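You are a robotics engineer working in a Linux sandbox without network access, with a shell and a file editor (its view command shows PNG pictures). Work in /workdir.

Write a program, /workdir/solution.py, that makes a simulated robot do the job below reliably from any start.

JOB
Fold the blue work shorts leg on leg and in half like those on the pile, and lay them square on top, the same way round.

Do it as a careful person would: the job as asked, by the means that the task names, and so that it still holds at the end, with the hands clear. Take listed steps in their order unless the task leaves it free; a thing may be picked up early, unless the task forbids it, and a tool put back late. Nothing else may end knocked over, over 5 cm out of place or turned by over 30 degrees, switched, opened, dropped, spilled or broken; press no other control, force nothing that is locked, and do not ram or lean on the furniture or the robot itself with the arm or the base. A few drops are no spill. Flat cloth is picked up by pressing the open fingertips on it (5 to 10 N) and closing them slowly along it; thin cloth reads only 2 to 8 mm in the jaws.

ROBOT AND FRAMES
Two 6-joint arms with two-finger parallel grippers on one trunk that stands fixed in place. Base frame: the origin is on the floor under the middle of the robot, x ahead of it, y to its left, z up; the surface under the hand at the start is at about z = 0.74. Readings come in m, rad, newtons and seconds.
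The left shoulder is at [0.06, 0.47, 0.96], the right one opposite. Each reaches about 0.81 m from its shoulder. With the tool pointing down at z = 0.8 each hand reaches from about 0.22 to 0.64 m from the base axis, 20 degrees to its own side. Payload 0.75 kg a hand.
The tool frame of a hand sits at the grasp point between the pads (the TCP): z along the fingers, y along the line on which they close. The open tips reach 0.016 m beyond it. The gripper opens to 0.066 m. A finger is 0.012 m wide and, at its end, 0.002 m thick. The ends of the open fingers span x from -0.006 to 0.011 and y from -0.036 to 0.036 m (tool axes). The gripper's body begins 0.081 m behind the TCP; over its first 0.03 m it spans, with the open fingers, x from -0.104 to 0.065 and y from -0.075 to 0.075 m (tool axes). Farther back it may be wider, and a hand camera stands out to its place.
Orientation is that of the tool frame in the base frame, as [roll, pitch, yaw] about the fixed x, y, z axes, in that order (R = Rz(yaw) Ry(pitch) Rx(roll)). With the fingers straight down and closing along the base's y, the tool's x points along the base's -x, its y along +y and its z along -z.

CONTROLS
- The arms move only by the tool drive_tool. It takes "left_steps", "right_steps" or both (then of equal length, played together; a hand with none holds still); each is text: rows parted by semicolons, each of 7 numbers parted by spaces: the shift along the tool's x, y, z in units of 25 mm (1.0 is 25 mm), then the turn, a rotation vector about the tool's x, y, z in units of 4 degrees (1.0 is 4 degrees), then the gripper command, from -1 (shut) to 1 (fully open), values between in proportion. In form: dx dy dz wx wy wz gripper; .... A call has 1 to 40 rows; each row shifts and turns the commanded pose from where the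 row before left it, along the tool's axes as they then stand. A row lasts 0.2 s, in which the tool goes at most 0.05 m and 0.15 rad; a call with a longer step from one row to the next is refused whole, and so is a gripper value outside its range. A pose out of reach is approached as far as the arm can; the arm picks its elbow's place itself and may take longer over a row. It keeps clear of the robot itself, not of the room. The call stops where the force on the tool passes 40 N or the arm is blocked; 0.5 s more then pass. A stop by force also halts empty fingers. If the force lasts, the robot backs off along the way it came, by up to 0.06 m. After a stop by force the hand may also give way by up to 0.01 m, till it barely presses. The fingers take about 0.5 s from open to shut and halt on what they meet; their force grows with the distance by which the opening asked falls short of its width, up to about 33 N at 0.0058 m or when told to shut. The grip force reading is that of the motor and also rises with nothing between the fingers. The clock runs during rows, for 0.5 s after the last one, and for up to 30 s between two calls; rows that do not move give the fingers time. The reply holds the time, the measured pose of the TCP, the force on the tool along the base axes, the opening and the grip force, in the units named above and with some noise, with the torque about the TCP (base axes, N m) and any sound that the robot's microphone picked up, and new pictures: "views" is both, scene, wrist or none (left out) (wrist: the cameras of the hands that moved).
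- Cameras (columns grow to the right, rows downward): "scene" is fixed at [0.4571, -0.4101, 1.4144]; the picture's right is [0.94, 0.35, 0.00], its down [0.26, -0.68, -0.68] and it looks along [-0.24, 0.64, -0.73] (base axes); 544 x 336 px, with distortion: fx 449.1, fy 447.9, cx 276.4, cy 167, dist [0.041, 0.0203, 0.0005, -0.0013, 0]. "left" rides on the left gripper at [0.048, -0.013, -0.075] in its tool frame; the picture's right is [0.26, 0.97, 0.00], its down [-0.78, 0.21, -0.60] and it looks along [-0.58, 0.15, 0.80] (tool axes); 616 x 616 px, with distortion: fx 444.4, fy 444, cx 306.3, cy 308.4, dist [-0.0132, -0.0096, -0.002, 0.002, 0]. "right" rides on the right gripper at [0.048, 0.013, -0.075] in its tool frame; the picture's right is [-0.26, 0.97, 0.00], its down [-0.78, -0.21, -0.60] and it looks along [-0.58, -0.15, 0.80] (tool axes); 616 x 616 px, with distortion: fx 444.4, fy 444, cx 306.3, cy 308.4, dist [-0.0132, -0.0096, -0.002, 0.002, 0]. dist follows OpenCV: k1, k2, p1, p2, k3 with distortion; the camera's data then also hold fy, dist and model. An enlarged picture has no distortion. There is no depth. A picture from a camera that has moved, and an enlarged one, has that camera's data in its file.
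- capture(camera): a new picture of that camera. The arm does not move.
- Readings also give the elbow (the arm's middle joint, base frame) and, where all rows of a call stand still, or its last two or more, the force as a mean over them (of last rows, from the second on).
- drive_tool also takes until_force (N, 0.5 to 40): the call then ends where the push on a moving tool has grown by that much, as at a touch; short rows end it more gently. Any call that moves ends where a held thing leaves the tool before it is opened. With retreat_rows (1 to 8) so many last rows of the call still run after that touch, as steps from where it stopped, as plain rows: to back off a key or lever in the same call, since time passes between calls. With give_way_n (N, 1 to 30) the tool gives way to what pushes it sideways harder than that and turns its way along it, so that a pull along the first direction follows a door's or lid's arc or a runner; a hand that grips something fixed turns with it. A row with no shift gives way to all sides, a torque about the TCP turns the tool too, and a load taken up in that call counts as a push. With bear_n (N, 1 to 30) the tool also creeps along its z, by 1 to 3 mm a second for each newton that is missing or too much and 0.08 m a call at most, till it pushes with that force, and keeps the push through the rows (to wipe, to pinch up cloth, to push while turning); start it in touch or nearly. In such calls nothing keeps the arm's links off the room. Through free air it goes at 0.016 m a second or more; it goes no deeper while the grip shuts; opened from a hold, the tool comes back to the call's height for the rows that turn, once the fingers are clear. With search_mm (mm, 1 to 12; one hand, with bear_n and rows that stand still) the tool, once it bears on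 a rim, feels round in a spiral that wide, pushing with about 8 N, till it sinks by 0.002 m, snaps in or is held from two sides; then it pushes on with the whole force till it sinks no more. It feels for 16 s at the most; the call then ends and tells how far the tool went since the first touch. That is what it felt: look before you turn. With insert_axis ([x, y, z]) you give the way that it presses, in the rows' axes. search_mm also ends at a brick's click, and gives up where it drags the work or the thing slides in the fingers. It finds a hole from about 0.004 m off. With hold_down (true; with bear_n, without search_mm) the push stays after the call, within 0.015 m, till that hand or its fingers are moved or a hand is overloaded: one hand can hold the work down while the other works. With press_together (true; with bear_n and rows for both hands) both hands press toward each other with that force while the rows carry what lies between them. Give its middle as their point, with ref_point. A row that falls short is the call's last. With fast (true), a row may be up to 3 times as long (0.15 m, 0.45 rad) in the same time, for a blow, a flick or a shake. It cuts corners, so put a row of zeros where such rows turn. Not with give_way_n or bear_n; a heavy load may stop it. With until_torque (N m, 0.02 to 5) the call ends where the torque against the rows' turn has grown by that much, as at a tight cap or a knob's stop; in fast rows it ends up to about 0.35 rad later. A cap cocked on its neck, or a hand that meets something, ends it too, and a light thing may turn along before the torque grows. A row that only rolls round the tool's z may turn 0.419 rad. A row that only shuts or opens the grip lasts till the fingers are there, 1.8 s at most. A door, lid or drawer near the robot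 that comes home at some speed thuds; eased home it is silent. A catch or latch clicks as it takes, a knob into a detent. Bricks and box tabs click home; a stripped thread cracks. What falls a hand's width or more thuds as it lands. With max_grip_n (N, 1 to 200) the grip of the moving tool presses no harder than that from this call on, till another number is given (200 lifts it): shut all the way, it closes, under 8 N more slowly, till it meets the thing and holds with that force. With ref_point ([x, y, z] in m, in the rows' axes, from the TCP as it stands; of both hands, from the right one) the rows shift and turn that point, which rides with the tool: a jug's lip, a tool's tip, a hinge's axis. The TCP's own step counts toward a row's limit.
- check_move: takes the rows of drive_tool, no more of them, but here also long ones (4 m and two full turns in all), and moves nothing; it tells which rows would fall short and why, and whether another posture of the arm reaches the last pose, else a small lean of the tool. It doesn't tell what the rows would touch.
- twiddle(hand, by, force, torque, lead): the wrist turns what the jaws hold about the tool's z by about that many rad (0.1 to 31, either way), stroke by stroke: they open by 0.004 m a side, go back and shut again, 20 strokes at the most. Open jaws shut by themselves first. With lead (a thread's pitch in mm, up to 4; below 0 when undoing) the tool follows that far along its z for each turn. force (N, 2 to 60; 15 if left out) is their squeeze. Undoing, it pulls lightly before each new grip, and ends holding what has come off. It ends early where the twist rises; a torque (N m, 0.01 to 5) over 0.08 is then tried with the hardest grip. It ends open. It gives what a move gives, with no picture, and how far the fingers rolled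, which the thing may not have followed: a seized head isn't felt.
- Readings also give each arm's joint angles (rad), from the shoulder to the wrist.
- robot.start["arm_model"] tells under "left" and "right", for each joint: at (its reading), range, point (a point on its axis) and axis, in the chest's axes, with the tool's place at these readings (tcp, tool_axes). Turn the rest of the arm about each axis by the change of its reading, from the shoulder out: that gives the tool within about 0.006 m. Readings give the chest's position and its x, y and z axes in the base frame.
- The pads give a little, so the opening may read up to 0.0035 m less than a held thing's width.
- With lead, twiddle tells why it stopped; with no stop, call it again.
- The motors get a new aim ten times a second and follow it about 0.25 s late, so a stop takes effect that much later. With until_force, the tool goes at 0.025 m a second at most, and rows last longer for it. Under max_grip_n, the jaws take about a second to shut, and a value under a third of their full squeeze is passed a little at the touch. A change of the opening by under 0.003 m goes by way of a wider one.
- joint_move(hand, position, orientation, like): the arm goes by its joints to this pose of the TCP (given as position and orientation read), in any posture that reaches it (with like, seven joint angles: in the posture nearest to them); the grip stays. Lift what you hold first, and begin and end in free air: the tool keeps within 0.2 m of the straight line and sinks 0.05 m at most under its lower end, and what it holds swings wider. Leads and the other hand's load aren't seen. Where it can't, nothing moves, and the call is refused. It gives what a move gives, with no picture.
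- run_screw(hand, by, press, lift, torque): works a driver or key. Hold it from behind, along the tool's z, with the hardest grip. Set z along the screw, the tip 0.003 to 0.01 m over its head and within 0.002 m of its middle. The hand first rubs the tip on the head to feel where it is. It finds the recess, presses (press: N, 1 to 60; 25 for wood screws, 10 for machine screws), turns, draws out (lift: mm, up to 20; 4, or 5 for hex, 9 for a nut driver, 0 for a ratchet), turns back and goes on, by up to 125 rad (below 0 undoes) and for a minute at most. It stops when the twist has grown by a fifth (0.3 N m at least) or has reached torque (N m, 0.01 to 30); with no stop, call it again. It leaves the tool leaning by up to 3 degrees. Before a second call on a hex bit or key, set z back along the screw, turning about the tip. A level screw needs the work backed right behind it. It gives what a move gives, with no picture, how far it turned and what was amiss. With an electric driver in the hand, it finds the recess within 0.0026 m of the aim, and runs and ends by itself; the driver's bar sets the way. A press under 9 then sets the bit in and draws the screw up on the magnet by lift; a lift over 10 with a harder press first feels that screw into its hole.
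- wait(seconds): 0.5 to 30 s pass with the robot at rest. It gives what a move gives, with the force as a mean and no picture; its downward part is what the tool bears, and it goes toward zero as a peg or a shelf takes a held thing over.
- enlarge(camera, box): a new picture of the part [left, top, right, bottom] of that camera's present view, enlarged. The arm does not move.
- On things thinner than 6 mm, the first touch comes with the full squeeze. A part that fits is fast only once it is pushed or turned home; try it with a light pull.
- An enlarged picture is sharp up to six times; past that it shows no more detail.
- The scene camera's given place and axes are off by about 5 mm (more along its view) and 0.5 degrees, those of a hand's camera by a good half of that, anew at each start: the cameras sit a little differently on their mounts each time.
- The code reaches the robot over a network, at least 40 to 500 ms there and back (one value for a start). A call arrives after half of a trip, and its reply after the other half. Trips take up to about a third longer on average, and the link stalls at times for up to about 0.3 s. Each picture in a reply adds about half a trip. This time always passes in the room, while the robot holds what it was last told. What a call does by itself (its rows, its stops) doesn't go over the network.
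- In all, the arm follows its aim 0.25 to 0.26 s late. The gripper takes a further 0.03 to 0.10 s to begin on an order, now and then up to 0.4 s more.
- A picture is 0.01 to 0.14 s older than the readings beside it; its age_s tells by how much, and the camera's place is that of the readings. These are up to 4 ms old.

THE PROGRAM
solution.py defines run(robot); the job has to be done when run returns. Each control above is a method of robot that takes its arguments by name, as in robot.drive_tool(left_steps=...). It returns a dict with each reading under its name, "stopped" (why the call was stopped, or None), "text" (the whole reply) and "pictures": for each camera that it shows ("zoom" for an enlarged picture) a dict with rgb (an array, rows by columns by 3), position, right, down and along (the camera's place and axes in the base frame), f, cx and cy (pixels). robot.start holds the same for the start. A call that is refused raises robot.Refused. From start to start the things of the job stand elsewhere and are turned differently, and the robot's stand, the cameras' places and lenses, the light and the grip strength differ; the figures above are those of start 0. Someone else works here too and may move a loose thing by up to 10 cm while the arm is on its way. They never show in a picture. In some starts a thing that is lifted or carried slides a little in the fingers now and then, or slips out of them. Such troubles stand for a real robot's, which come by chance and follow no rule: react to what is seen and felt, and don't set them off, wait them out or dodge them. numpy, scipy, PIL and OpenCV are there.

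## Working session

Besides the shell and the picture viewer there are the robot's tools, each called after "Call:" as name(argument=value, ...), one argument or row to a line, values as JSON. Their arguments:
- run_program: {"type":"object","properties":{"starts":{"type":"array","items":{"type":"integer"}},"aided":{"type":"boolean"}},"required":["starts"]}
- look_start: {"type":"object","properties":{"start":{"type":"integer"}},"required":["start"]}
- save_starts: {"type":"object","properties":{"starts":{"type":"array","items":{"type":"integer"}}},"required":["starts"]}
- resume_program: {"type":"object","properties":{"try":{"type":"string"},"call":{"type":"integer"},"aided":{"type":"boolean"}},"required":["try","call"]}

Start 0 reads:
time_s: 0.0
left_position: [0.3251, 0.1411, 1.0334]
left_orientation: [3.131, -0.007, 3.14]
left_force: [-0.9, -0.5, -0.2]
left_torque: [0.02, -0.04, 0.02]
left_width: 0.0661
left_grip_force: 0.1
left_joint angles: [0.894, 0.225, 0.0, 1.365, 0.0, 1.564, 0.89]
left_elbow: [0.137, 0.3728, 1.2367]
right_position: [0.3138, -0.1646, 1.0413]
right_orientation: [-3.133, -0.005, -3.14]
right_force: [0.0, -0.2, -0.1]
right_torque: [0.03, 0.01, 0.0]
right_width: 0.0659
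right_grip_force: 0.0
right_joint angles: [0.878, 0.134, 0.0, 1.464, 0.0, 1.553, 0.874]
right_elbow: [0.1214, -0.3932, 1.249]
chest position: [-0.0003, -0.0001, 0.96]
chest axes: [[1.0, 0.0, 0.0], [0.0, 1.0, 0.0], [0.0, 0.0, 1.0]]
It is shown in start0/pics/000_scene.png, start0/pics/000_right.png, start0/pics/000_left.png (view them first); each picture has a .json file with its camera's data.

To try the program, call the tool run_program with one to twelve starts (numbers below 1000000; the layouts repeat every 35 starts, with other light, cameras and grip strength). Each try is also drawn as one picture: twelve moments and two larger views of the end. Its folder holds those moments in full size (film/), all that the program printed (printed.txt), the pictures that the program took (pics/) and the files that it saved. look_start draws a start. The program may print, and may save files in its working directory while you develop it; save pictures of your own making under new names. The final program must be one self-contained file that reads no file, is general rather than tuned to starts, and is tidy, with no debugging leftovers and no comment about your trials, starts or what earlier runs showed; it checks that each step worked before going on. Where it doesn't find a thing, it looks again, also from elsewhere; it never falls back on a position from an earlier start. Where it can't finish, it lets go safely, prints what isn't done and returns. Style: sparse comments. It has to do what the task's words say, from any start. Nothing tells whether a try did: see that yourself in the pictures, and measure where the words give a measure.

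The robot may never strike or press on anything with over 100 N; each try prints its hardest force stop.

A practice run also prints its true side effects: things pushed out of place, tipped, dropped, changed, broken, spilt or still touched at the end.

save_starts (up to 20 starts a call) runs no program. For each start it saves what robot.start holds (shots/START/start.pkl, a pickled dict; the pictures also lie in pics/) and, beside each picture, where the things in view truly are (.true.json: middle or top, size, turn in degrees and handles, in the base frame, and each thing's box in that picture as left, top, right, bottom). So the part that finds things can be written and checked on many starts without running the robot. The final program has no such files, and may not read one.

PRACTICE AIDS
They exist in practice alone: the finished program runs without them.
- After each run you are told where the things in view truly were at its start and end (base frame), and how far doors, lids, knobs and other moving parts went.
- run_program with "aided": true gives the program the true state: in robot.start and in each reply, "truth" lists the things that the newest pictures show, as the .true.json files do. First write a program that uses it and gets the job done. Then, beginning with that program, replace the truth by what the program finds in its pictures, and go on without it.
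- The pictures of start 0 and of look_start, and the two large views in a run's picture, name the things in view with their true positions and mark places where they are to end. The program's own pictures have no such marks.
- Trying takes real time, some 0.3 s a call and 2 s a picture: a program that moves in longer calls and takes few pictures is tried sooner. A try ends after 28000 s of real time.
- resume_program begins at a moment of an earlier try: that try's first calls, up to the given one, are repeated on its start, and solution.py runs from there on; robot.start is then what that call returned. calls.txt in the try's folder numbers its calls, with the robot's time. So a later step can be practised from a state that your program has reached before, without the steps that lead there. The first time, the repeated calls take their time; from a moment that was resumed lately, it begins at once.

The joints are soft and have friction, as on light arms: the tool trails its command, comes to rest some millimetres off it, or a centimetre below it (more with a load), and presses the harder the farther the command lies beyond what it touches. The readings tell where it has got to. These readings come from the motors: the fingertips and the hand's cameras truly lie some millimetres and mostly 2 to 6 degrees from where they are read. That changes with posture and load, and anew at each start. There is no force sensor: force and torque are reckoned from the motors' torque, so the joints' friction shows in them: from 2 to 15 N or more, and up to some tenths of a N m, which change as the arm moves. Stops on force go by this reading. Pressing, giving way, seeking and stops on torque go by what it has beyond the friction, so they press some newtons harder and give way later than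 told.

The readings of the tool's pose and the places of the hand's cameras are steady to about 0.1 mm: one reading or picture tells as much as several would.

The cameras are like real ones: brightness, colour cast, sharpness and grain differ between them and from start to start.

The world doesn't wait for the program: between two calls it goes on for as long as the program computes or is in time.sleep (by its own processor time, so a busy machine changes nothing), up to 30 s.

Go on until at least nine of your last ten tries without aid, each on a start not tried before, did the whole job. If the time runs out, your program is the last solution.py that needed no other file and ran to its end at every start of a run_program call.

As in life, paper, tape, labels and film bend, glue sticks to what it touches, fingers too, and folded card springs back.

```bash
cd /workdir; ls -laR . | head -50; cat start0/pics/*.json; nproc; free -g; python3 -c "import sys, cv2, scipy, numpy; print(sys.version, cv2.__version__, scipy.__version__, numpy.__version__)"; pip list 2>/dev/null
```

```text
.:
total 16
drwxr-xr-x  4 agent agent 4096 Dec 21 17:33 .
drwxr-xr-x 22 root  root  4096 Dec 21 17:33 ..
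drwxr-xr-x  2 agent agent 4096 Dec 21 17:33 pics
drwxr-xr-x  3 agent agent 4096 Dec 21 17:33 start0

./pics:
total 8
drwxr-xr-x 2 agent agent 4096 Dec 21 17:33 .
drwxr-xr-x 4 agent agent 4096 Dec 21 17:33 ..

./start0:
total 12
drwxr-xr-x 3 agent agent 4096 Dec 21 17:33 .
drwxr-xr-x 4 agent agent 4096 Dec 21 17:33 ..
drwxr-xr-x 2 agent agent 4096 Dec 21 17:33 pics

./start0/pics:
total 976
drwxr-xr-x 2 agent agent   4096 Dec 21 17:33 .
drwxr-xr-x 3 agent agent   4096 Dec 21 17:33 ..
-rw-r--r-- 1 agent agent    274 Jan  1  1970 000_left.json
-rw-r--r-- 1 agent agent 370456 Jan  1  1970 000_left.png
-rw-r--r-- 1 agent agent    278 Jan  1  1970 000_right.json
-rw-r--r-- 1 agent agent 391248 Jan  1  1970 000_right.png
-rw-r--r-- 1 agent agent    274 Jan  1  1970 000_scene.json
-rw-r--r-- 1 agent agent 210597 Jan  1  1970 000_scene.png
{"position": [0.2768, 0.1274, 1.1077], "right": [-0.2544, 0.967, 0.012], "down": [0.7793, 0.1977, 0.5946], "along": [0.5727, 0.1606, -0.8039], "f": 444.4, "cx": 306.3, "cy": 308.4, "fy": 444.0, "dist": [-0.0132, -0.0096, -0.002, 0.002, 0], "model": "radial", "age_s": 0.038}{"position": [0.2665, -0.1512, 1.1162], "right": [0.2537, 0.9673, -0.0086], "down": [0.7786, -0.1989, 0.5951], "along": [0.574, -0.1576, -0.8036], "f": 444.4, "cx": 306.3, "cy": 308.4, "fy": 444.0, "dist": [-0.0132, -0.0096, -0.002, 0.002, 0], "model": "radial", "age_s": 0.046}{"position": [0.4571, -0.4101, 1.4144], "right": [0.9354, 0.3535, 0.0], "down": [0.2585, -0.684, -0.6822], "along": [-0.2411, 0.6381, -0.7312], "f": 449.1, "cx": 276.4, "cy": 167.0, "fy": 447.9, "dist": [0.041, 0.0203, 0.0005, -0.0013, 0], "model": "radial", "age_s": 0.058}2
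               total        used        free      shared  buff/cache   available
Mem:               3           0           3           0           0           3
Swap:              0           0           0
3.13.15 (main, Aug  5 2026, 12:25:43) [GCC 15.3.0] 4.12.0 1.16.1 2.3.5
```

View /workdir/start0/pics/000_scene.png

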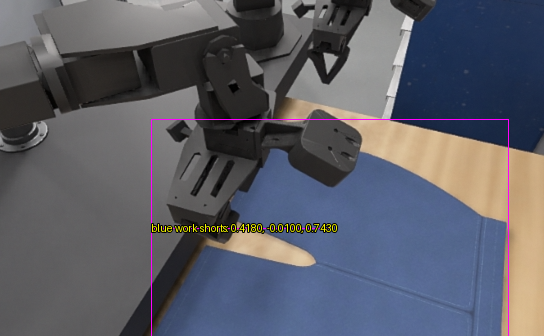

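View /workdir/start0/pics/000_right.png

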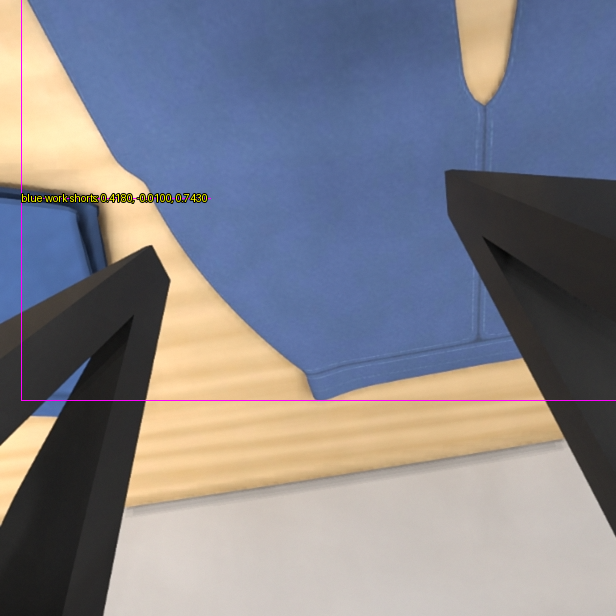

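View /workdir/start0/pics/000_left.png

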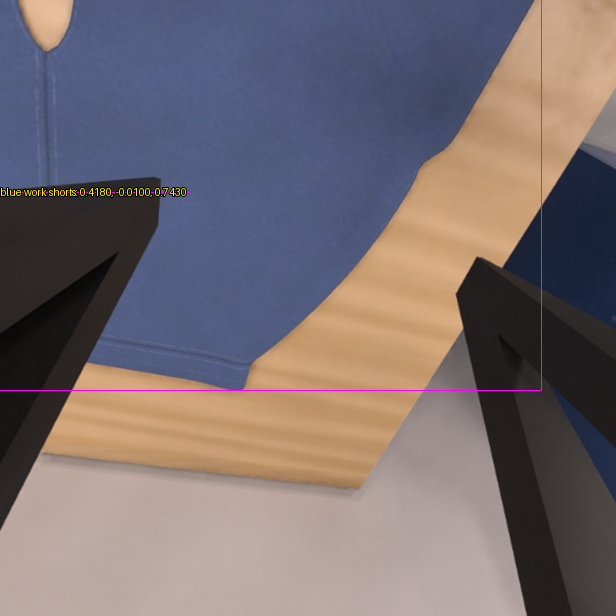

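Call:
save_starts(
  starts=[0,1,2,3,4,5,6,7,8,9,10,11,12,13,14,15,16,17,18,19],
)

```text
shots/0: start.pkl, pics/000_scene.true.json, pics/000_right.true.json, pics/000_left.true.json
shots/1: start.pkl, pics/000_scene.true.json, pics/000_right.true.json, pics/000_left.true.json
shots/2: start.pkl, pics/000_scene.true.json, pics/000_right.true.json, pics/000_left.true.json
shots/3: start.pkl, pics/000_scene.true.json, pics/000_right.true.json, pics/000_left.true.json
shots/4: start.pkl, pics/000_scene.true.json, pics/000_right.true.json, pics/000_left.true.json
shots/5: start.pkl, pics/000_scene.true.json, pics/000_right.true.json, pics/000_left.true.json
shots/6: start.pkl, pics/000_scene.true.json, pics/000_right.true.json, pics/000_left.true.json
shots/7: start.pkl, pics/000_scene.true.json, pics/000_right.true.json, pics/000_left.true.json
shots/8: start.pkl, pics/000_scene.true.json, pics/000_right.true.json, pics/000_left.true.json
shots/9: start.pkl, pics/000_scene.true.json, pics/000_right.true.json, pics/000_left.true.json
shots/10: start.pkl, pics/000_scene.true.json, pics/000_right.true.json, pics/000_left.true.json
shots/11: start.pkl, pics/000_scene.true.json, pics/000_right.true.json, pics/000_left.true.json
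shots/12: start.pkl, pics/000_scene.true.json, pics/000_right.true.json, pics/000_left.true.json
shots/13: start.pkl, pics/000_scene.true.json, pics/000_right.true.json, pics/000_left.true.json
shots/14: start.pkl, pics/000_scene.true.json, pics/000_right.true.json, pics/000_left.true.json
shots/15: start.pkl, pics/000_scene.true.json, pics/000_right.true.json, pics/000_left.true.json
shots/16: start.pkl, pics/000_scene.true.json, pics/000_right.true.json, pics/000_left.true.json
shots/17: start.pkl, pics/000_scene.true.json, pics/000_right.true.json, pics/000_left.true.json
shots/18: start.pkl, pics/000_scene.true.json, pics/000_right.true.json, pics/000_left.true.json
shots/19: start.pkl, pics/000_scene.true.json, pics/000_right.true.json, pics/000_left.true.json
```

Call:
look_start(
  start=1,
)

```text
time_s: 0.0
left_position: [0.3175, 0.1571, 1.0595]
left_orientation: [3.136, -0.007, 3.138]
left_force: [0.1, 0.3, 0.9]
left_torque: [0.03, -0.02, 0.03]
left_width: 0.0659
left_grip_force: 0.0
left_joint angles: [0.881, 0.162, 0.0, 1.367, 0.002, 1.623, 0.876]
left_elbow: [0.125, 0.3884, 1.2469]
right_position: [0.3788, -0.1771, 0.9855]
right_orientation: [-3.134, -0.007, -3.14]
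right_force: [0.2, -0.1, -0.3]
right_torque: [0.01, 0.01, 0.02]
right_width: 0.0661
right_grip_force: 0.1
right_joint angles: [0.744, 0.274, 0.0, 1.454, 0.0, 1.422, 0.74]
right_elbow: [0.1631, -0.3771, 1.2329]
chest position: [-0.0001, 0.0, 0.9599]
chest axes: [[1.0, -0.0004, 0.0], [0.0004, 1.0, 0.0], [0.0, 0.0, 1.0]]
pictures: runs/002_start1/pics/000_scene.png, runs/002_start1/pics/000_right.png, runs/002_start1/pics/000_left.png
```

```bash
cd /workdir; cat shots/0/pics/*.true.json; echo; python3 -c "
import pickle,json
s=pickle.load(open('shots/0/start.pkl','rb'))
for k,v in s.items():
    if k=='pictures':
        for c,p in v.items(): print(c,{a:(b if a!='rgb' else b.shape) for a,b in p.items()})
    else: print(k,':',v)
for i in range(20):
    s=pickle.load(open(f'shots/{i}/start.pkl','rb'))
    d={}
    for c in ['scene','left','right']:
        t=json.load(open(f'shots/{i}/pics/000_{c}.true.json'))
        if i<1: print(t)
    print(i,s['pictures']['scene']['position'],s['left_position'],s['right_position'])
"
python3 -c "
import cv2,numpy as np
ims=[cv2.imread(f'/workdir/shots/{i}/pics/000_scene.png') for i in range(20)]
print([i.shape for i in ims])
ims=[cv2.resize(i,(480,296)) for i in ims]
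cv2.imwrite('/workdir/pics/m_scene.png',np.vstack([np.hstack(ims[r*4:r*4+4]) for r in range(5)]))
"
```

```text
{"time_s": 0.0, "things": [{"name": "blue work shorts", "centre": [0.418, -0.01, 0.743], "corners": [[0.18, -0.327, 0.746], [0.659, -0.205, 0.75], [0.66, 0.189, 0.746], [0.18, 0.307, 0.746]], "top_z": 0.757, "box": [-10, -9, 541, 390]}]}{"time_s": 0.0, "things": [{"name": "blue work shorts", "centre": [0.418, -0.01, 0.743], "corners": [[0.18, -0.327, 0.746], [0.659, -0.205, 0.75], [0.66, 0.189, 0.746], [0.18, 0.307, 0.746]], "top_z": 0.757, "box": [21, -7, 625, 400]}]}{"time_s": 0.0, "things": [{"name": "blue work shorts", "centre": [0.418, -0.01, 0.743], "corners": [[0.18, -0.327, 0.746], [0.659, -0.205, 0.75], [0.66, 0.189, 0.746], [0.18, 0.307, 0.746]], "top_z": 0.757, "box": [151, 119, 508, 340]}]}
stopped : None
text : time_s: 0.0
left_position: [0.3251, 0.1411, 1.0334]
left_orientation: [3.131, -0.007, 3.14]
left_force: [-0.9, -0.5, -0.2]
left_torque: [0.02, -0.04, 0.02]
left_width: 0.0661
left_grip_force: 0.1
left_joint angles: [0.894, 0.225, 0.0, 1.365, 0.0, 1.564, 0.89]
left_elbow: [0.137, 0.3728, 1.2367]
right_position: [0.3138, -0.1646, 1.0413]
right_orientation: [-3.133, -0.005, -3.14]
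right_force: [0.0, -0.2, -0.1]
right_torque: [0.03, 0.01, 0.0]
right_width: 0.0659
right_grip_force: 0.0
right_joint angles: [0.878, 0.134, 0.0, 1.464, 0.0, 1.553, 0.874]
right_elbow: [0.1214, -0.3932, 1.249]
chest position: [-0.0003, -0.0001, 0.96]
chest axes: [[1.0, 0.0, 0.0], [0.0, 1.0, 0.0], [0.0, 0.0, 1.0]]
time_s : 0.0
left_position : [0.3251, 0.1411, 1.0334]
left_orientation : [3.131, -0.007, 3.14]
left_force : [-0.9, -0.5, -0.2]
left_torque : [0.02, -0.04, 0.02]
left_width : 0.0661
left_grip_force : 0.1
left_joint angles : [0.894, 0.225, 0.0, 1.365, 0.0, 1.564, 0.89]
left_elbow : [0.137, 0.3728, 1.2367]
right_position : [0.3138, -0.1646, 1.0413]
right_orientation : [-3.133, -0.005, -3.14]
right_force : [0.0, -0.2, -0.1]
right_torque : [0.03, 0.01, 0.0]
right_width : 0.0659
right_grip_force : 0.0
right_joint angles : [0.878, 0.134, 0.0, 1.464, 0.0, 1.553, 0.874]
right_elbow : [0.1214, -0.3932, 1.249]
chest position : [-0.0003, -0.0001, 0.96]
chest axes : [[1.0, 0.0, 0.0], [0.0, 1.0, 0.0], [0.0, 0.0, 1.0]]
scene {'position': array([ 0.4571, -0.4101,  1.4144]), 'right': array([0.9354, 0.3535, 0.    ]), 'down': array([ 0.2585, -0.684 , -0.6822]), 'along': array([-0.2411,  0.6381, -0.7312]), 'f': 449.1, 'cx': 276.4, 'cy': 167.0, 'fy': 447.9, 'dist': array([ 0.041 ,  0.0203,  0.0005, -0.0013,  0.    ]), 'model': 'radial', 'age_s': 0.058, 'rgb': (336, 544, 3)}
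right {'position': array([ 0.2665, -0.1512,  1.1162]), 'right': array([ 0.2537,  0.9673, -0.0086]), 'down': array([ 0.7786, -0.1989,  0.5951]), 'along': array([ 0.574 , -0.1576, -0.8036]), 'f': 444.4, 'cx': 306.3, 'cy': 308.4, 'fy': 444.0, 'dist': array([-0.0132, -0.0096, -0.002 ,  0.002 ,  0.    ]), 'model': 'radial', 'age_s': 0.046, 'rgb': (616, 616, 3)}
left {'position': array([0.2768, 0.1274, 1.1077]), 'right': array([-0.2544,  0.967 ,  0.012 ]), 'down': array([0.7793, 0.1977, 0.5946]), 'along': array([ 0.5727,  0.1606, -0.8039]), 'f': 444.4, 'cx': 306.3, 'cy': 308.4, 'fy': 444.0, 'dist': array([-0.0132, -0.0096, -0.002 ,  0.002 ,  0.    ]), 'model': 'radial', 'age_s': 0.038, 'rgb': (616, 616, 3)}
arm_model : {'left': {'at': [0.89308, 0.22532, 0.0, 1.3652, -0.00087, 1.56416, 0.89082], 'range': [[-3.05433, 3.05433], [-1.81514, 1.22173], [0.0, 0.0], [0.03491, 3.10669], [-3.05433, 3.05433], [-1.8326, 2.19911], [-3.05433, 3.05433]], 'point': [[0.06, 0.47, -0.0481], [0.06, 0.47, 0.0], [0.06, 0.47, 0.0], [0.1384, 0.3725, 0.2791], [0.2638, 0.2168, 0.2751], [0.3265, 0.1389, 0.2731], [0.3257, 0.14, 0.1684]], 'axis': [[0.0, 0.0, -1.0], [0.779, 0.627, 0.0], [0.0, 0.0, 0.0], [0.779, 0.627, 0.0], [-0.6269, 0.7789, 0.0198], [0.779, 0.627, 0.0008], [0.0077, -0.0108, 0.9999]], 'slides': [False, False, False, False, False, False, False], 'tcp': [0.325, 0.141, 0.0734], 'tool_axes': [[-1.0, 0.0016, 0.0069], [0.0016, 0.9999, 0.0108], [-0.0069, 0.0108, -0.9999]]}, 'right': {'at': [0.8779, 0.13456, 0.0, 1.46363, -0.00017, 1.55352, 0.87458], 'range': [[-3.05433, 3.05433], [-1.81514, 1.22173], [0.0, 0.0], [0.03491, 3.10669], [-3.05433, 3.05433], [-1.8326, 2.19911], [-3.05433, 3.05433]], 'point': [[0.06, -0.47, -0.048], [0.06, -0.47, 0.0], [0.06, -0.47, 0.0], [0.1234, -0.3936, 0.2893], [0.2511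, -0.2398, 0.2838], [0.315, -0.1629, 0.2811], [0.3143, -0.1637, 0.1763]], 'axis': [[0.0, 0.0, 1.0], [-0.7694, 0.6387, 0.0], [0.0, 0.0, 0.0], [-0.7694, 0.6387, 0.0], [0.6385, 0.7691, -0.0274], [-0.7694, 0.6387, -0.0002], [-0.0063, -0.008, -0.9999]], 'slides': [False, False, False, False, False, False, False], 'tcp': [0.3138, -0.1645, 0.0813], 'tool_axes': [[-1.0, -0.0025, 0.0055], [-0.0025, 1.0, -0.008], [-0.0055, -0.008, -1.0]]}}
{'time_s': 0.0, 'things': [{'name': 'blue work shorts', 'centre': [0.418, -0.01, 0.743], 'corners': [[0.18, -0.327, 0.746], [0.659, -0.205, 0.75], [0.66, 0.189, 0.746], [0.18, 0.307, 0.746]], 'top_z': 0.757, 'box': [151, 119, 508, 340]}]}
{'time_s': 0.0, 'things': [{'name': 'blue work shorts', 'centre': [0.418, -0.01, 0.743], 'corners': [[0.18, -0.327, 0.746], [0.659, -0.205, 0.75], [0.66, 0.189, 0.746], [0.18, 0.307, 0.746]], 'top_z': 0.757, 'box': [-10, -9, 541, 390]}]}
{'time_s': 0.0, 'things': [{'name': 'blue work shorts', 'centre': [0.418, -0.01, 0.743], 'corners': [[0.18, -0.327, 0.746], [0.659, -0.205, 0.75], [0.66, 0.189, 0.746], [0.18, 0.307, 0.746]], 'top_z': 0.757, 'box': [21, -7, 625, 400]}]}
0 [ 0.4571 -0.4101  1.4144] [0.3251, 0.1411, 1.0334] [0.3138, -0.1646, 1.0413]
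1 [ 0.0495 -0.3978  1.3993] [0.3175, 0.1571, 1.0595] [0.3788, -0.1771, 0.9855]
2 [0.7145 0.0278 1.4287] [0.3259, 0.1397, 1.0613] [0.3326, -0.1211, 1.0036]
3 [0.6605 0.1829 1.4403] [0.3263, 0.1392, 1.0354] [0.3302, -0.128, 1.0159]
4 [0.5928 0.3767 1.3566] [0.338, 0.1064, 1.0139] [0.3233, -0.1443, 1.0114]
5 [ 0.7597 -0.1806  1.3737] [0.3582, 0.2161, 1.0422] [0.3411, -0.0936, 1.0109]
6 [0.6506 0.2361 1.4489] [0.3529, 0.2252, 1.047] [0.2856, -0.0479, 0.9469]
7 [ 0.7374 -0.2109  1.3834] [0.3926, 0.2285, 1.0204] [0.3253, -0.1397, 1.0026]
8 [ 0.5712 -0.3785  1.4626] [0.2739, 0.0959, 1.0734] [0.343, -0.2395, 1.0764]
9 [0.6049 0.3696 1.4509] [0.3894, 0.2764, 1.0377] [0.2883, -0.0313, 1.0544]
10 [0.7111 0.2127 1.3915] [0.3258, 0.1378, 0.994] [0.335, -0.1148, 1.0422]
11 [0.6462 0.3581 1.2606] [0.2815, 0.0695, 1.0621] [0.4122, -0.2383, 1.0176]
12 [0.0355 0.309  1.4601] [0.3532, 0.2242, 1.0712] [0.3357, -0.112, 1.0233]
13 [-0.123 -0.391  1.285] [0.4099, 0.1887, 0.9717] [0.3698, -0.1952, 1.0091]
14 [ 0.7188 -0.4786  1.2626] [0.3441, 0.0806, 0.9678] [0.3683, -0.1969, 0.9983]
15 [ 0.5922 -0.5893  1.3078] [0.2856, 0.0525, 1.0429] [0.4165, -0.3019, 0.9947]
16 [8.0000e-04 3.9290e-01 1.3604e+00] [0.3885, 0.1533, 0.9819] [0.4477, -0.2542, 0.9694]
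17 [-0.0445 -0.4024  1.388 ] [0.2727, 0.1004, 1.0678] [0.3842, -0.2226, 1.0107]
18 [ 0.7234 -0.1891  1.4067] [0.2822, 0.0682, 1.0591] [0.411, -0.2108, 0.9681]
19 [ 0.616  -0.4104  1.3425] [0.3354, 0.1134, 1.0089] [0.2729, -0.0976, 1.0705]
[(336, 544, 3), (336, 544, 3), (336, 544, 3), (336, 544, 3), (336, 544, 3), (336, 544, 3), (336, 544, 3), (336, 544, 3), (336, 544, 3), (336, 544, 3), (336, 544, 3), (336, 544, 3), (336, 544, 3), (336, 544, 3), (336, 544, 3), (336, 544, 3), (336, 544, 3), (336, 544, 3), (336, 544, 3), (336, 544, 3)]
```

View /workdir/pics/m_scene.png

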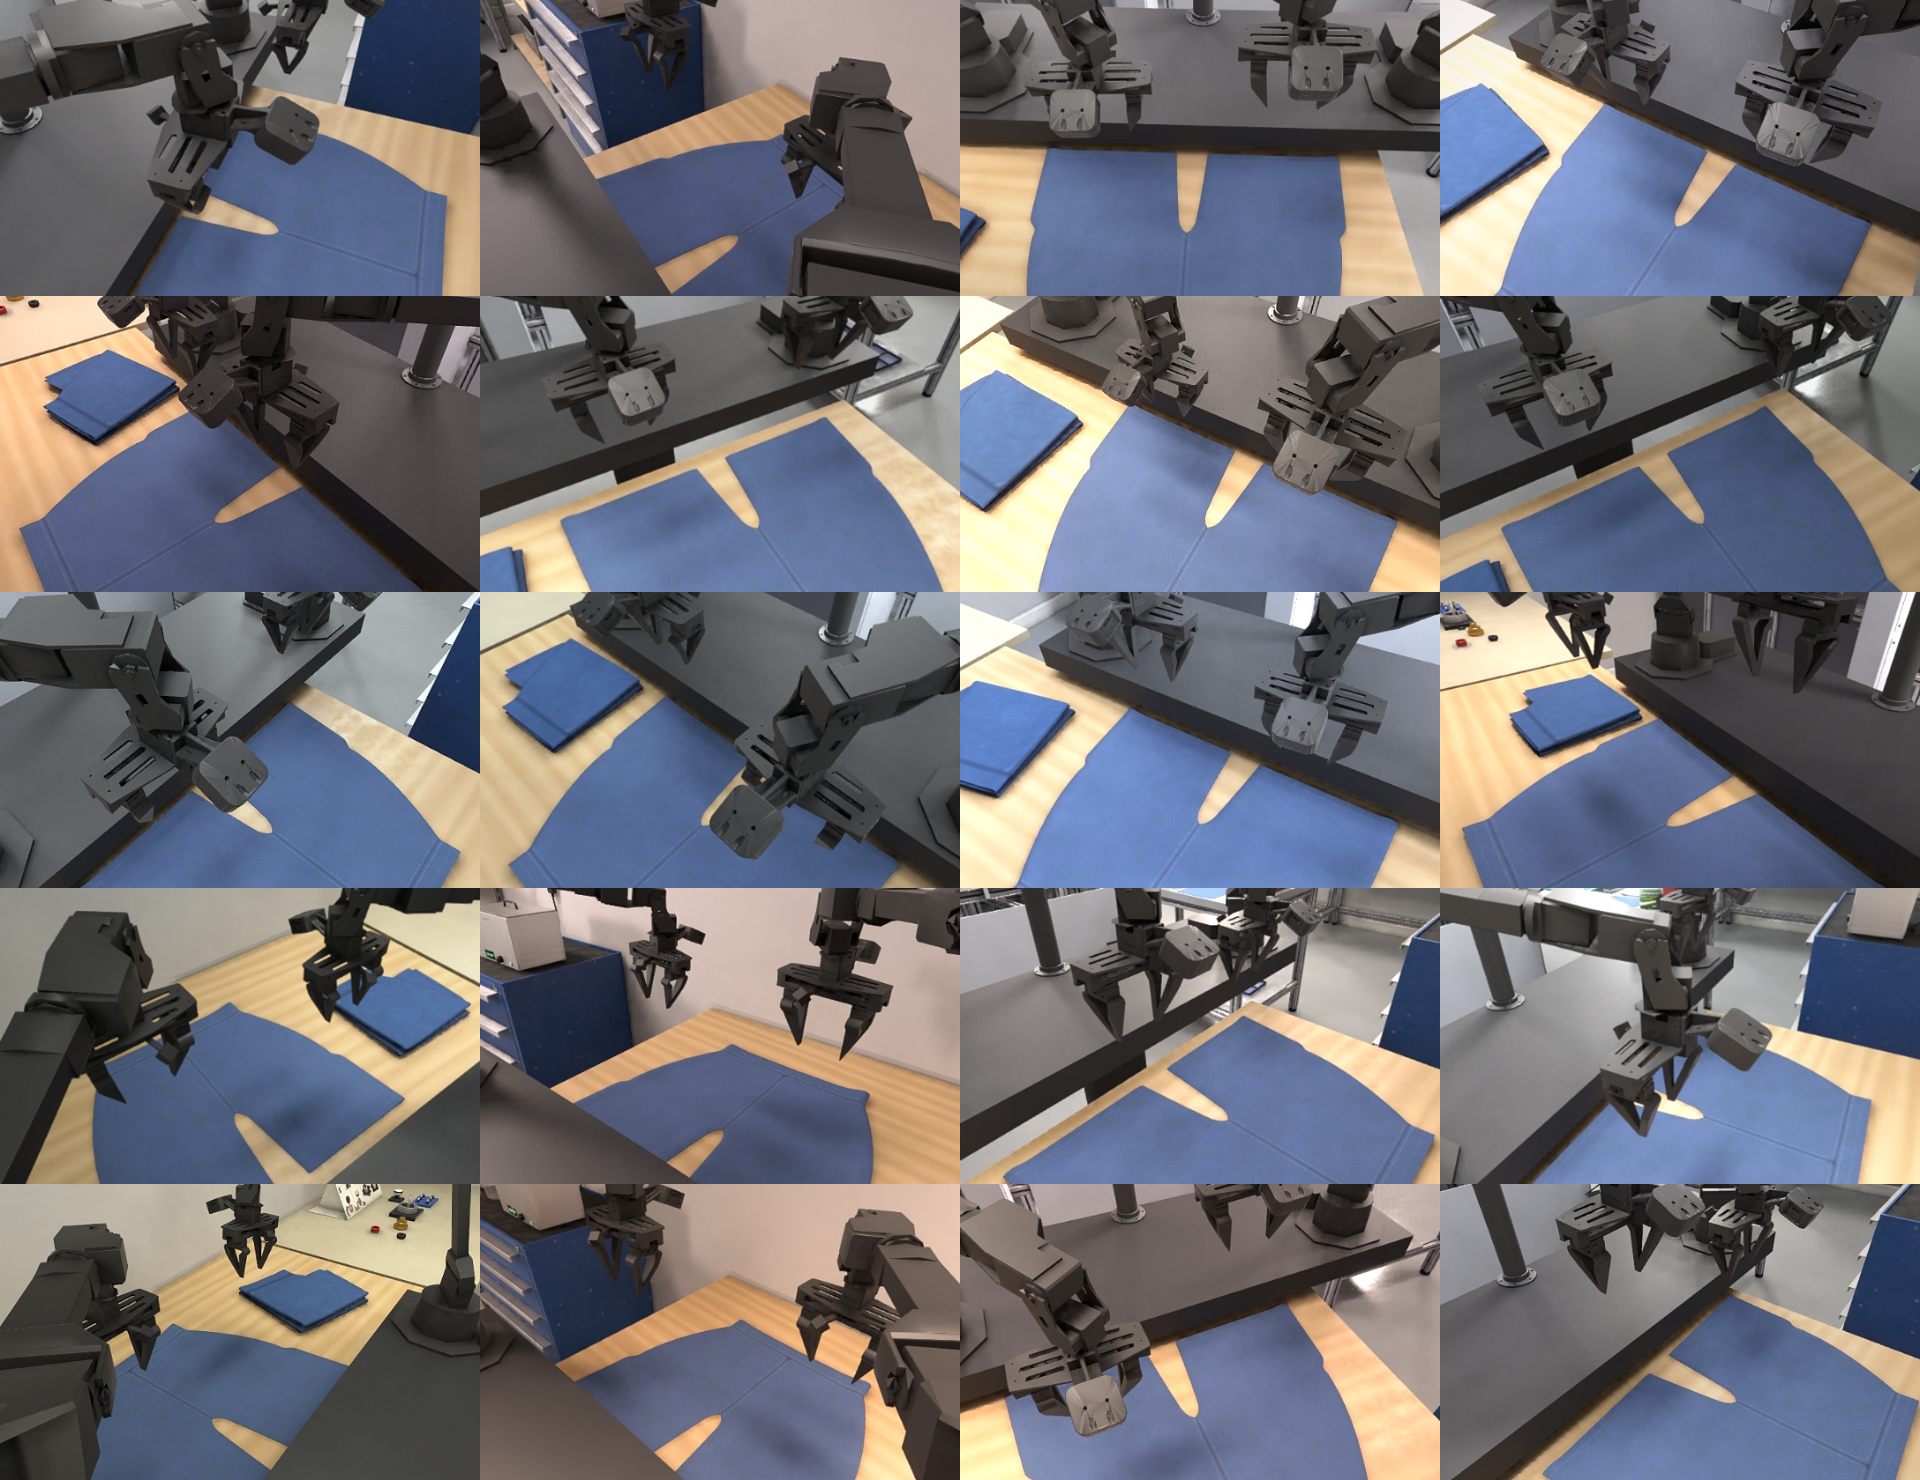

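Call:
save_starts(
  starts=[20,21,22,23,24,25,26,27,28,29,30,31,32,33,34],
)

```text
shots/20: start.pkl, pics/000_scene.true.json, pics/000_right.true.json, pics/000_left.true.json
shots/21: start.pkl, pics/000_scene.true.json, pics/000_right.true.json, pics/000_left.true.json
shots/22: start.pkl, pics/000_scene.true.json, pics/000_right.true.json, pics/000_left.true.json
shots/23: start.pkl, pics/000_scene.true.json, pics/000_right.true.json, pics/000_left.true.json
shots/24: start.pkl, pics/000_scene.true.json, pics/000_right.true.json, pics/000_left.true.json
shots/25: start.pkl, pics/000_scene.true.json, pics/000_right.true.json, pics/000_left.true.json
shots/26: start.pkl, pics/000_scene.true.json, pics/000_right.true.json, pics/000_left.true.json
shots/27: start.pkl, pics/000_scene.true.json, pics/000_right.true.json, pics/000_left.true.json
shots/28: start.pkl, pics/000_scene.true.json, pics/000_right.true.json, pics/000_left.true.json
shots/29: start.pkl, pics/000_scene.true.json, pics/000_right.true.json, pics/000_left.true.json
shots/30: start.pkl, pics/000_scene.true.json, pics/000_right.true.json, pics/000_left.true.json
shots/31: start.pkl, pics/000_scene.true.json, pics/000_right.true.json, pics/000_left.true.json
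shots/32: start.pkl, pics/000_scene.true.json, pics/000_right.true.json, pics/000_left.true.json
shots/33: start.pkl, pics/000_scene.true.json, pics/000_right.true.json, pics/000_left.true.json
shots/34: start.pkl, pics/000_scene.true.json, pics/000_right.true.json, pics/000_left.true.json
```

```bash
cd /workdir; python3 -c "
import pickle,json
for i in range(35):
    d={}
    for c in ['scene','left','right']:
        t=json.load(open(f'shots/{i}/pics/000_{c}.true.json'))
        for th in t['things']:
            th.pop('box',None)
            d[th['name']]=th
    for v in d.values(): print(i,*v.values())
"
python3 -c "
import cv2,numpy as np
ims=[cv2.imread(f'/workdir/shots/{i}/pics/000_scene.png') for i in (4,9,11,16,12,3)]
ims=[cv2.resize(i,None,fx=1.7,fy=1.7,interpolation=cv2.INTER_CUBIC) for i in ims]
cv2.imwrite('/workdir/pics/m_scene2.png',np.vstack([np.hstack(ims[r*2:r*2+2]) for r in range(3)]))
"
```

```text
0 blue work shorts [0.418, -0.01, 0.743] [[0.18, -0.327, 0.746], [0.659, -0.205, 0.75], [0.66, 0.189, 0.746], [0.18, 0.307, 0.746]] 0.757
1 blue work shorts [0.418, -0.01, 0.743] [[0.18, -0.327, 0.746], [0.659, -0.205, 0.75], [0.66, 0.188, 0.746], [0.18, 0.307, 0.746]] 0.757
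1 folded work shorts [0.412, -0.525, 0.748] [0.317, 0.278, 0.016] -103.0 0 [0.737, 0.758]
2 blue work shorts [0.418, -0.01, 0.743] [[0.18, -0.327, 0.746], [0.659, -0.205, 0.75], [0.66, 0.188, 0.746], [0.18, 0.307, 0.746]] 0.757
3 blue work shorts [0.418, -0.01, 0.743] [[0.18, -0.327, 0.746], [0.659, -0.205, 0.75], [0.66, 0.188, 0.746], [0.18, 0.307, 0.746]] 0.757
4 blue work shorts [0.418, -0.01, 0.743] [[0.18, -0.327, 0.746], [0.659, -0.205, 0.75], [0.66, 0.189, 0.746], [0.18, 0.307, 0.746]] 0.757
5 blue work shorts [0.468, 0.09, 0.743] [[0.23, -0.227, 0.746], [0.709, -0.105, 0.75], [0.71, 0.288, 0.746], [0.23, 0.407, 0.746]] 0.757
5 folded work shorts [0.367, -0.464, 0.748] [0.317, 0.278, 0.016] -94.0 0 [0.737, 0.758]
6 blue work shorts [0.418, 0.09, 0.743] [[0.18, -0.227, 0.746], [0.659, -0.105, 0.75], [0.66, 0.288, 0.746], [0.18, 0.407, 0.746]] 0.757
7 blue work shorts [0.468, 0.04, 0.743] [[0.23, -0.277, 0.746], [0.709, -0.155, 0.75], [0.71, 0.238, 0.746], [0.23, 0.357, 0.746]] 0.757
7 folded work shorts [0.411, -0.459, 0.748] [0.317, 0.278, 0.016] -91.0 0 [0.737, 0.758]
8 blue work shorts [0.418, -0.06, 0.743] [[0.18, -0.377, 0.746], [0.659, -0.255, 0.75], [0.66, 0.138, 0.746], [0.18, 0.257, 0.746]] 0.757
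8 folded work shorts [0.398, -0.564, 0.764] [0.317, 0.278, 0.016] -84.0 0 [0.756, 0.772]
9 blue work shorts [0.418, 0.09, 0.743] [[0.18, -0.227, 0.746], [0.659, -0.105, 0.75], [0.66, 0.288, 0.746], [0.18, 0.407, 0.746]] 0.757
10 blue work shorts [0.418, -0.01, 0.743] [[0.18, -0.327, 0.746], [0.659, -0.205, 0.75], [0.66, 0.188, 0.746], [0.18, 0.307, 0.746]] 0.757
11 blue work shorts [0.418, -0.06, 0.743] [[0.18, -0.377, 0.746], [0.659, -0.255, 0.75], [0.66, 0.138, 0.746], [0.18, 0.257, 0.746]] 0.757
11 folded work shorts [0.33, -0.558, 0.748] [0.317, 0.278, 0.016] -90.0 0 [0.737, 0.758]
12 blue work shorts [0.468, 0.04, 0.743] [[0.23, -0.277, 0.746], [0.709, -0.155, 0.75], [0.71, 0.239, 0.746], [0.23, 0.357, 0.746]] 0.757
13 blue work shorts [0.418, -0.01, 0.743] [[0.18, -0.327, 0.746], [0.659, -0.205, 0.75], [0.66, 0.188, 0.746], [0.18, 0.307, 0.746]] 0.757
13 folded work shorts [0.397, -0.579, 0.764] [0.317, 0.278, 0.016] -99.0 0 [0.756, 0.772]
14 blue work shorts [0.468, -0.06, 0.743] [[0.23, -0.377, 0.746], [0.709, -0.255, 0.75], [0.71, 0.139, 0.746], [0.23, 0.257, 0.746]] 0.757
15 blue work shorts [0.418, -0.06, 0.743] [[0.18, -0.377, 0.746], [0.659, -0.255, 0.75], [0.66, 0.138, 0.746], [0.18, 0.257, 0.746]] 0.757
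15 folded work shorts [0.406, -0.578, 0.748] [0.317, 0.278, 0.016] -86.0 0 [0.737, 0.758]
16 blue work shorts [0.418, -0.01, 0.743] [[0.18, -0.327, 0.746], [0.659, -0.205, 0.75], [0.66, 0.189, 0.746], [0.18, 0.307, 0.746]] 0.757
16 folded work shorts [0.436, -0.549, 0.748] [0.317, 0.278, 0.016] -107.0 0 [0.737, 0.758]
17 blue work shorts [0.418, -0.01, 0.743] [[0.18, -0.327, 0.746], [0.659, -0.205, 0.75], [0.66, 0.189, 0.746], [0.18, 0.307, 0.746]] 0.757
17 folded work shorts [0.41, -0.533, 0.748] [0.317, 0.278, 0.016] -100.0 0 [0.737, 0.758]
18 blue work shorts [0.418, -0.06, 0.743] [[0.18, -0.377, 0.746], [0.659, -0.255, 0.75], [0.66, 0.138, 0.746], [0.18, 0.257, 0.746]] 0.757
19 blue work shorts [0.434, 0.055, 0.743] [[0.211, -0.273, 0.746], [0.684, -0.129, 0.75], [0.666, 0.264, 0.746], [0.182, 0.361, 0.746]] 0.757
20 blue work shorts [0.418, 0.09, 0.743] [[0.18, -0.227, 0.746], [0.659, -0.105, 0.75], [0.66, 0.288, 0.746], [0.18, 0.407, 0.746]] 0.757
20 folded work shorts [0.333, -0.454, 0.748] [0.317, 0.278, 0.016] -95.0 0 [0.737, 0.758]
21 blue work shorts [0.418, -0.01, 0.743] [[0.18, -0.327, 0.746], [0.659, -0.205, 0.75], [0.66, 0.188, 0.746], [0.18, 0.307, 0.746]] 0.757
22 blue work shorts [0.418, -0.01, 0.743] [[0.18, -0.327, 0.746], [0.659, -0.205, 0.75], [0.66, 0.188, 0.746], [0.18, 0.307, 0.746]] 0.757
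23 blue work shorts [0.418, -0.01, 0.743] [[0.18, -0.327, 0.746], [0.659, -0.205, 0.75], [0.66, 0.188, 0.746], [0.18, 0.307, 0.746]] 0.757
24 blue work shorts [0.418, 0.09, 0.743] [[0.18, -0.227, 0.746], [0.659, -0.105, 0.75], [0.66, 0.288, 0.746], [0.18, 0.407, 0.746]] 0.757
24 folded work shorts [0.432, -0.428, 0.748] [0.317, 0.278, 0.016] -110.0 0 [0.737, 0.758]
25 blue work shorts [0.418, -0.01, 0.743] [[0.18, -0.327, 0.746], [0.659, -0.205, 0.75], [0.66, 0.188, 0.746], [0.18, 0.307, 0.746]] 0.757
26 blue work shorts [0.418, -0.11, 0.743] [[0.18, -0.427, 0.746], [0.659, -0.305, 0.75], [0.66, 0.088, 0.746], [0.18, 0.207, 0.746]] 0.757
27 blue work shorts [0.468, -0.11, 0.743] [[0.23, -0.427, 0.746], [0.709, -0.305, 0.75], [0.71, 0.088, 0.746], [0.23, 0.207, 0.746]] 0.757
28 blue work shorts [0.418, -0.01, 0.743] [[0.18, -0.327, 0.746], [0.659, -0.205, 0.75], [0.66, 0.188, 0.746], [0.18, 0.307, 0.746]] 0.757
29 blue work shorts [0.418, -0.01, 0.743] [[0.18, -0.327, 0.746], [0.659, -0.205, 0.75], [0.66, 0.188, 0.746], [0.18, 0.307, 0.746]] 0.757
30 blue work shorts [0.468, 0.04, 0.743] [[0.23, -0.277, 0.746], [0.709, -0.155, 0.75], [0.71, 0.239, 0.746], [0.23, 0.357, 0.746]] 0.757
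31 blue work shorts [0.468, 0.04, 0.743] [[0.23, -0.277, 0.746], [0.709, -0.155, 0.75], [0.71, 0.238, 0.746], [0.23, 0.357, 0.746]] 0.757
31 folded work shorts [0.473, -0.468, 0.748] [0.317, 0.278, 0.016] -97.0 0 [0.737, 0.758]
32 blue work shorts [0.418, -0.01, 0.743] [[0.18, -0.327, 0.746], [0.659, -0.205, 0.75], [0.66, 0.188, 0.746], [0.18, 0.307, 0.746]] 0.757
32 folded work shorts [0.417, -0.53, 0.748] [0.317, 0.278, 0.016] -101.0 0 [0.737, 0.758]
33 blue work shorts [0.418, -0.01, 0.743] [[0.18, -0.327, 0.746], [0.659, -0.205, 0.75], [0.66, 0.188, 0.746], [0.18, 0.307, 0.746]] 0.757
34 blue work shorts [0.418, -0.06, 0.743] [[0.18, -0.377, 0.746], [0.659, -0.255, 0.75], [0.66, 0.138, 0.746], [0.18, 0.257, 0.746]] 0.757
34 folded work shorts [0.357, -0.57, 0.748] [0.317, 0.278, 0.016] -99.0 0 [0.737, 0.758]
```

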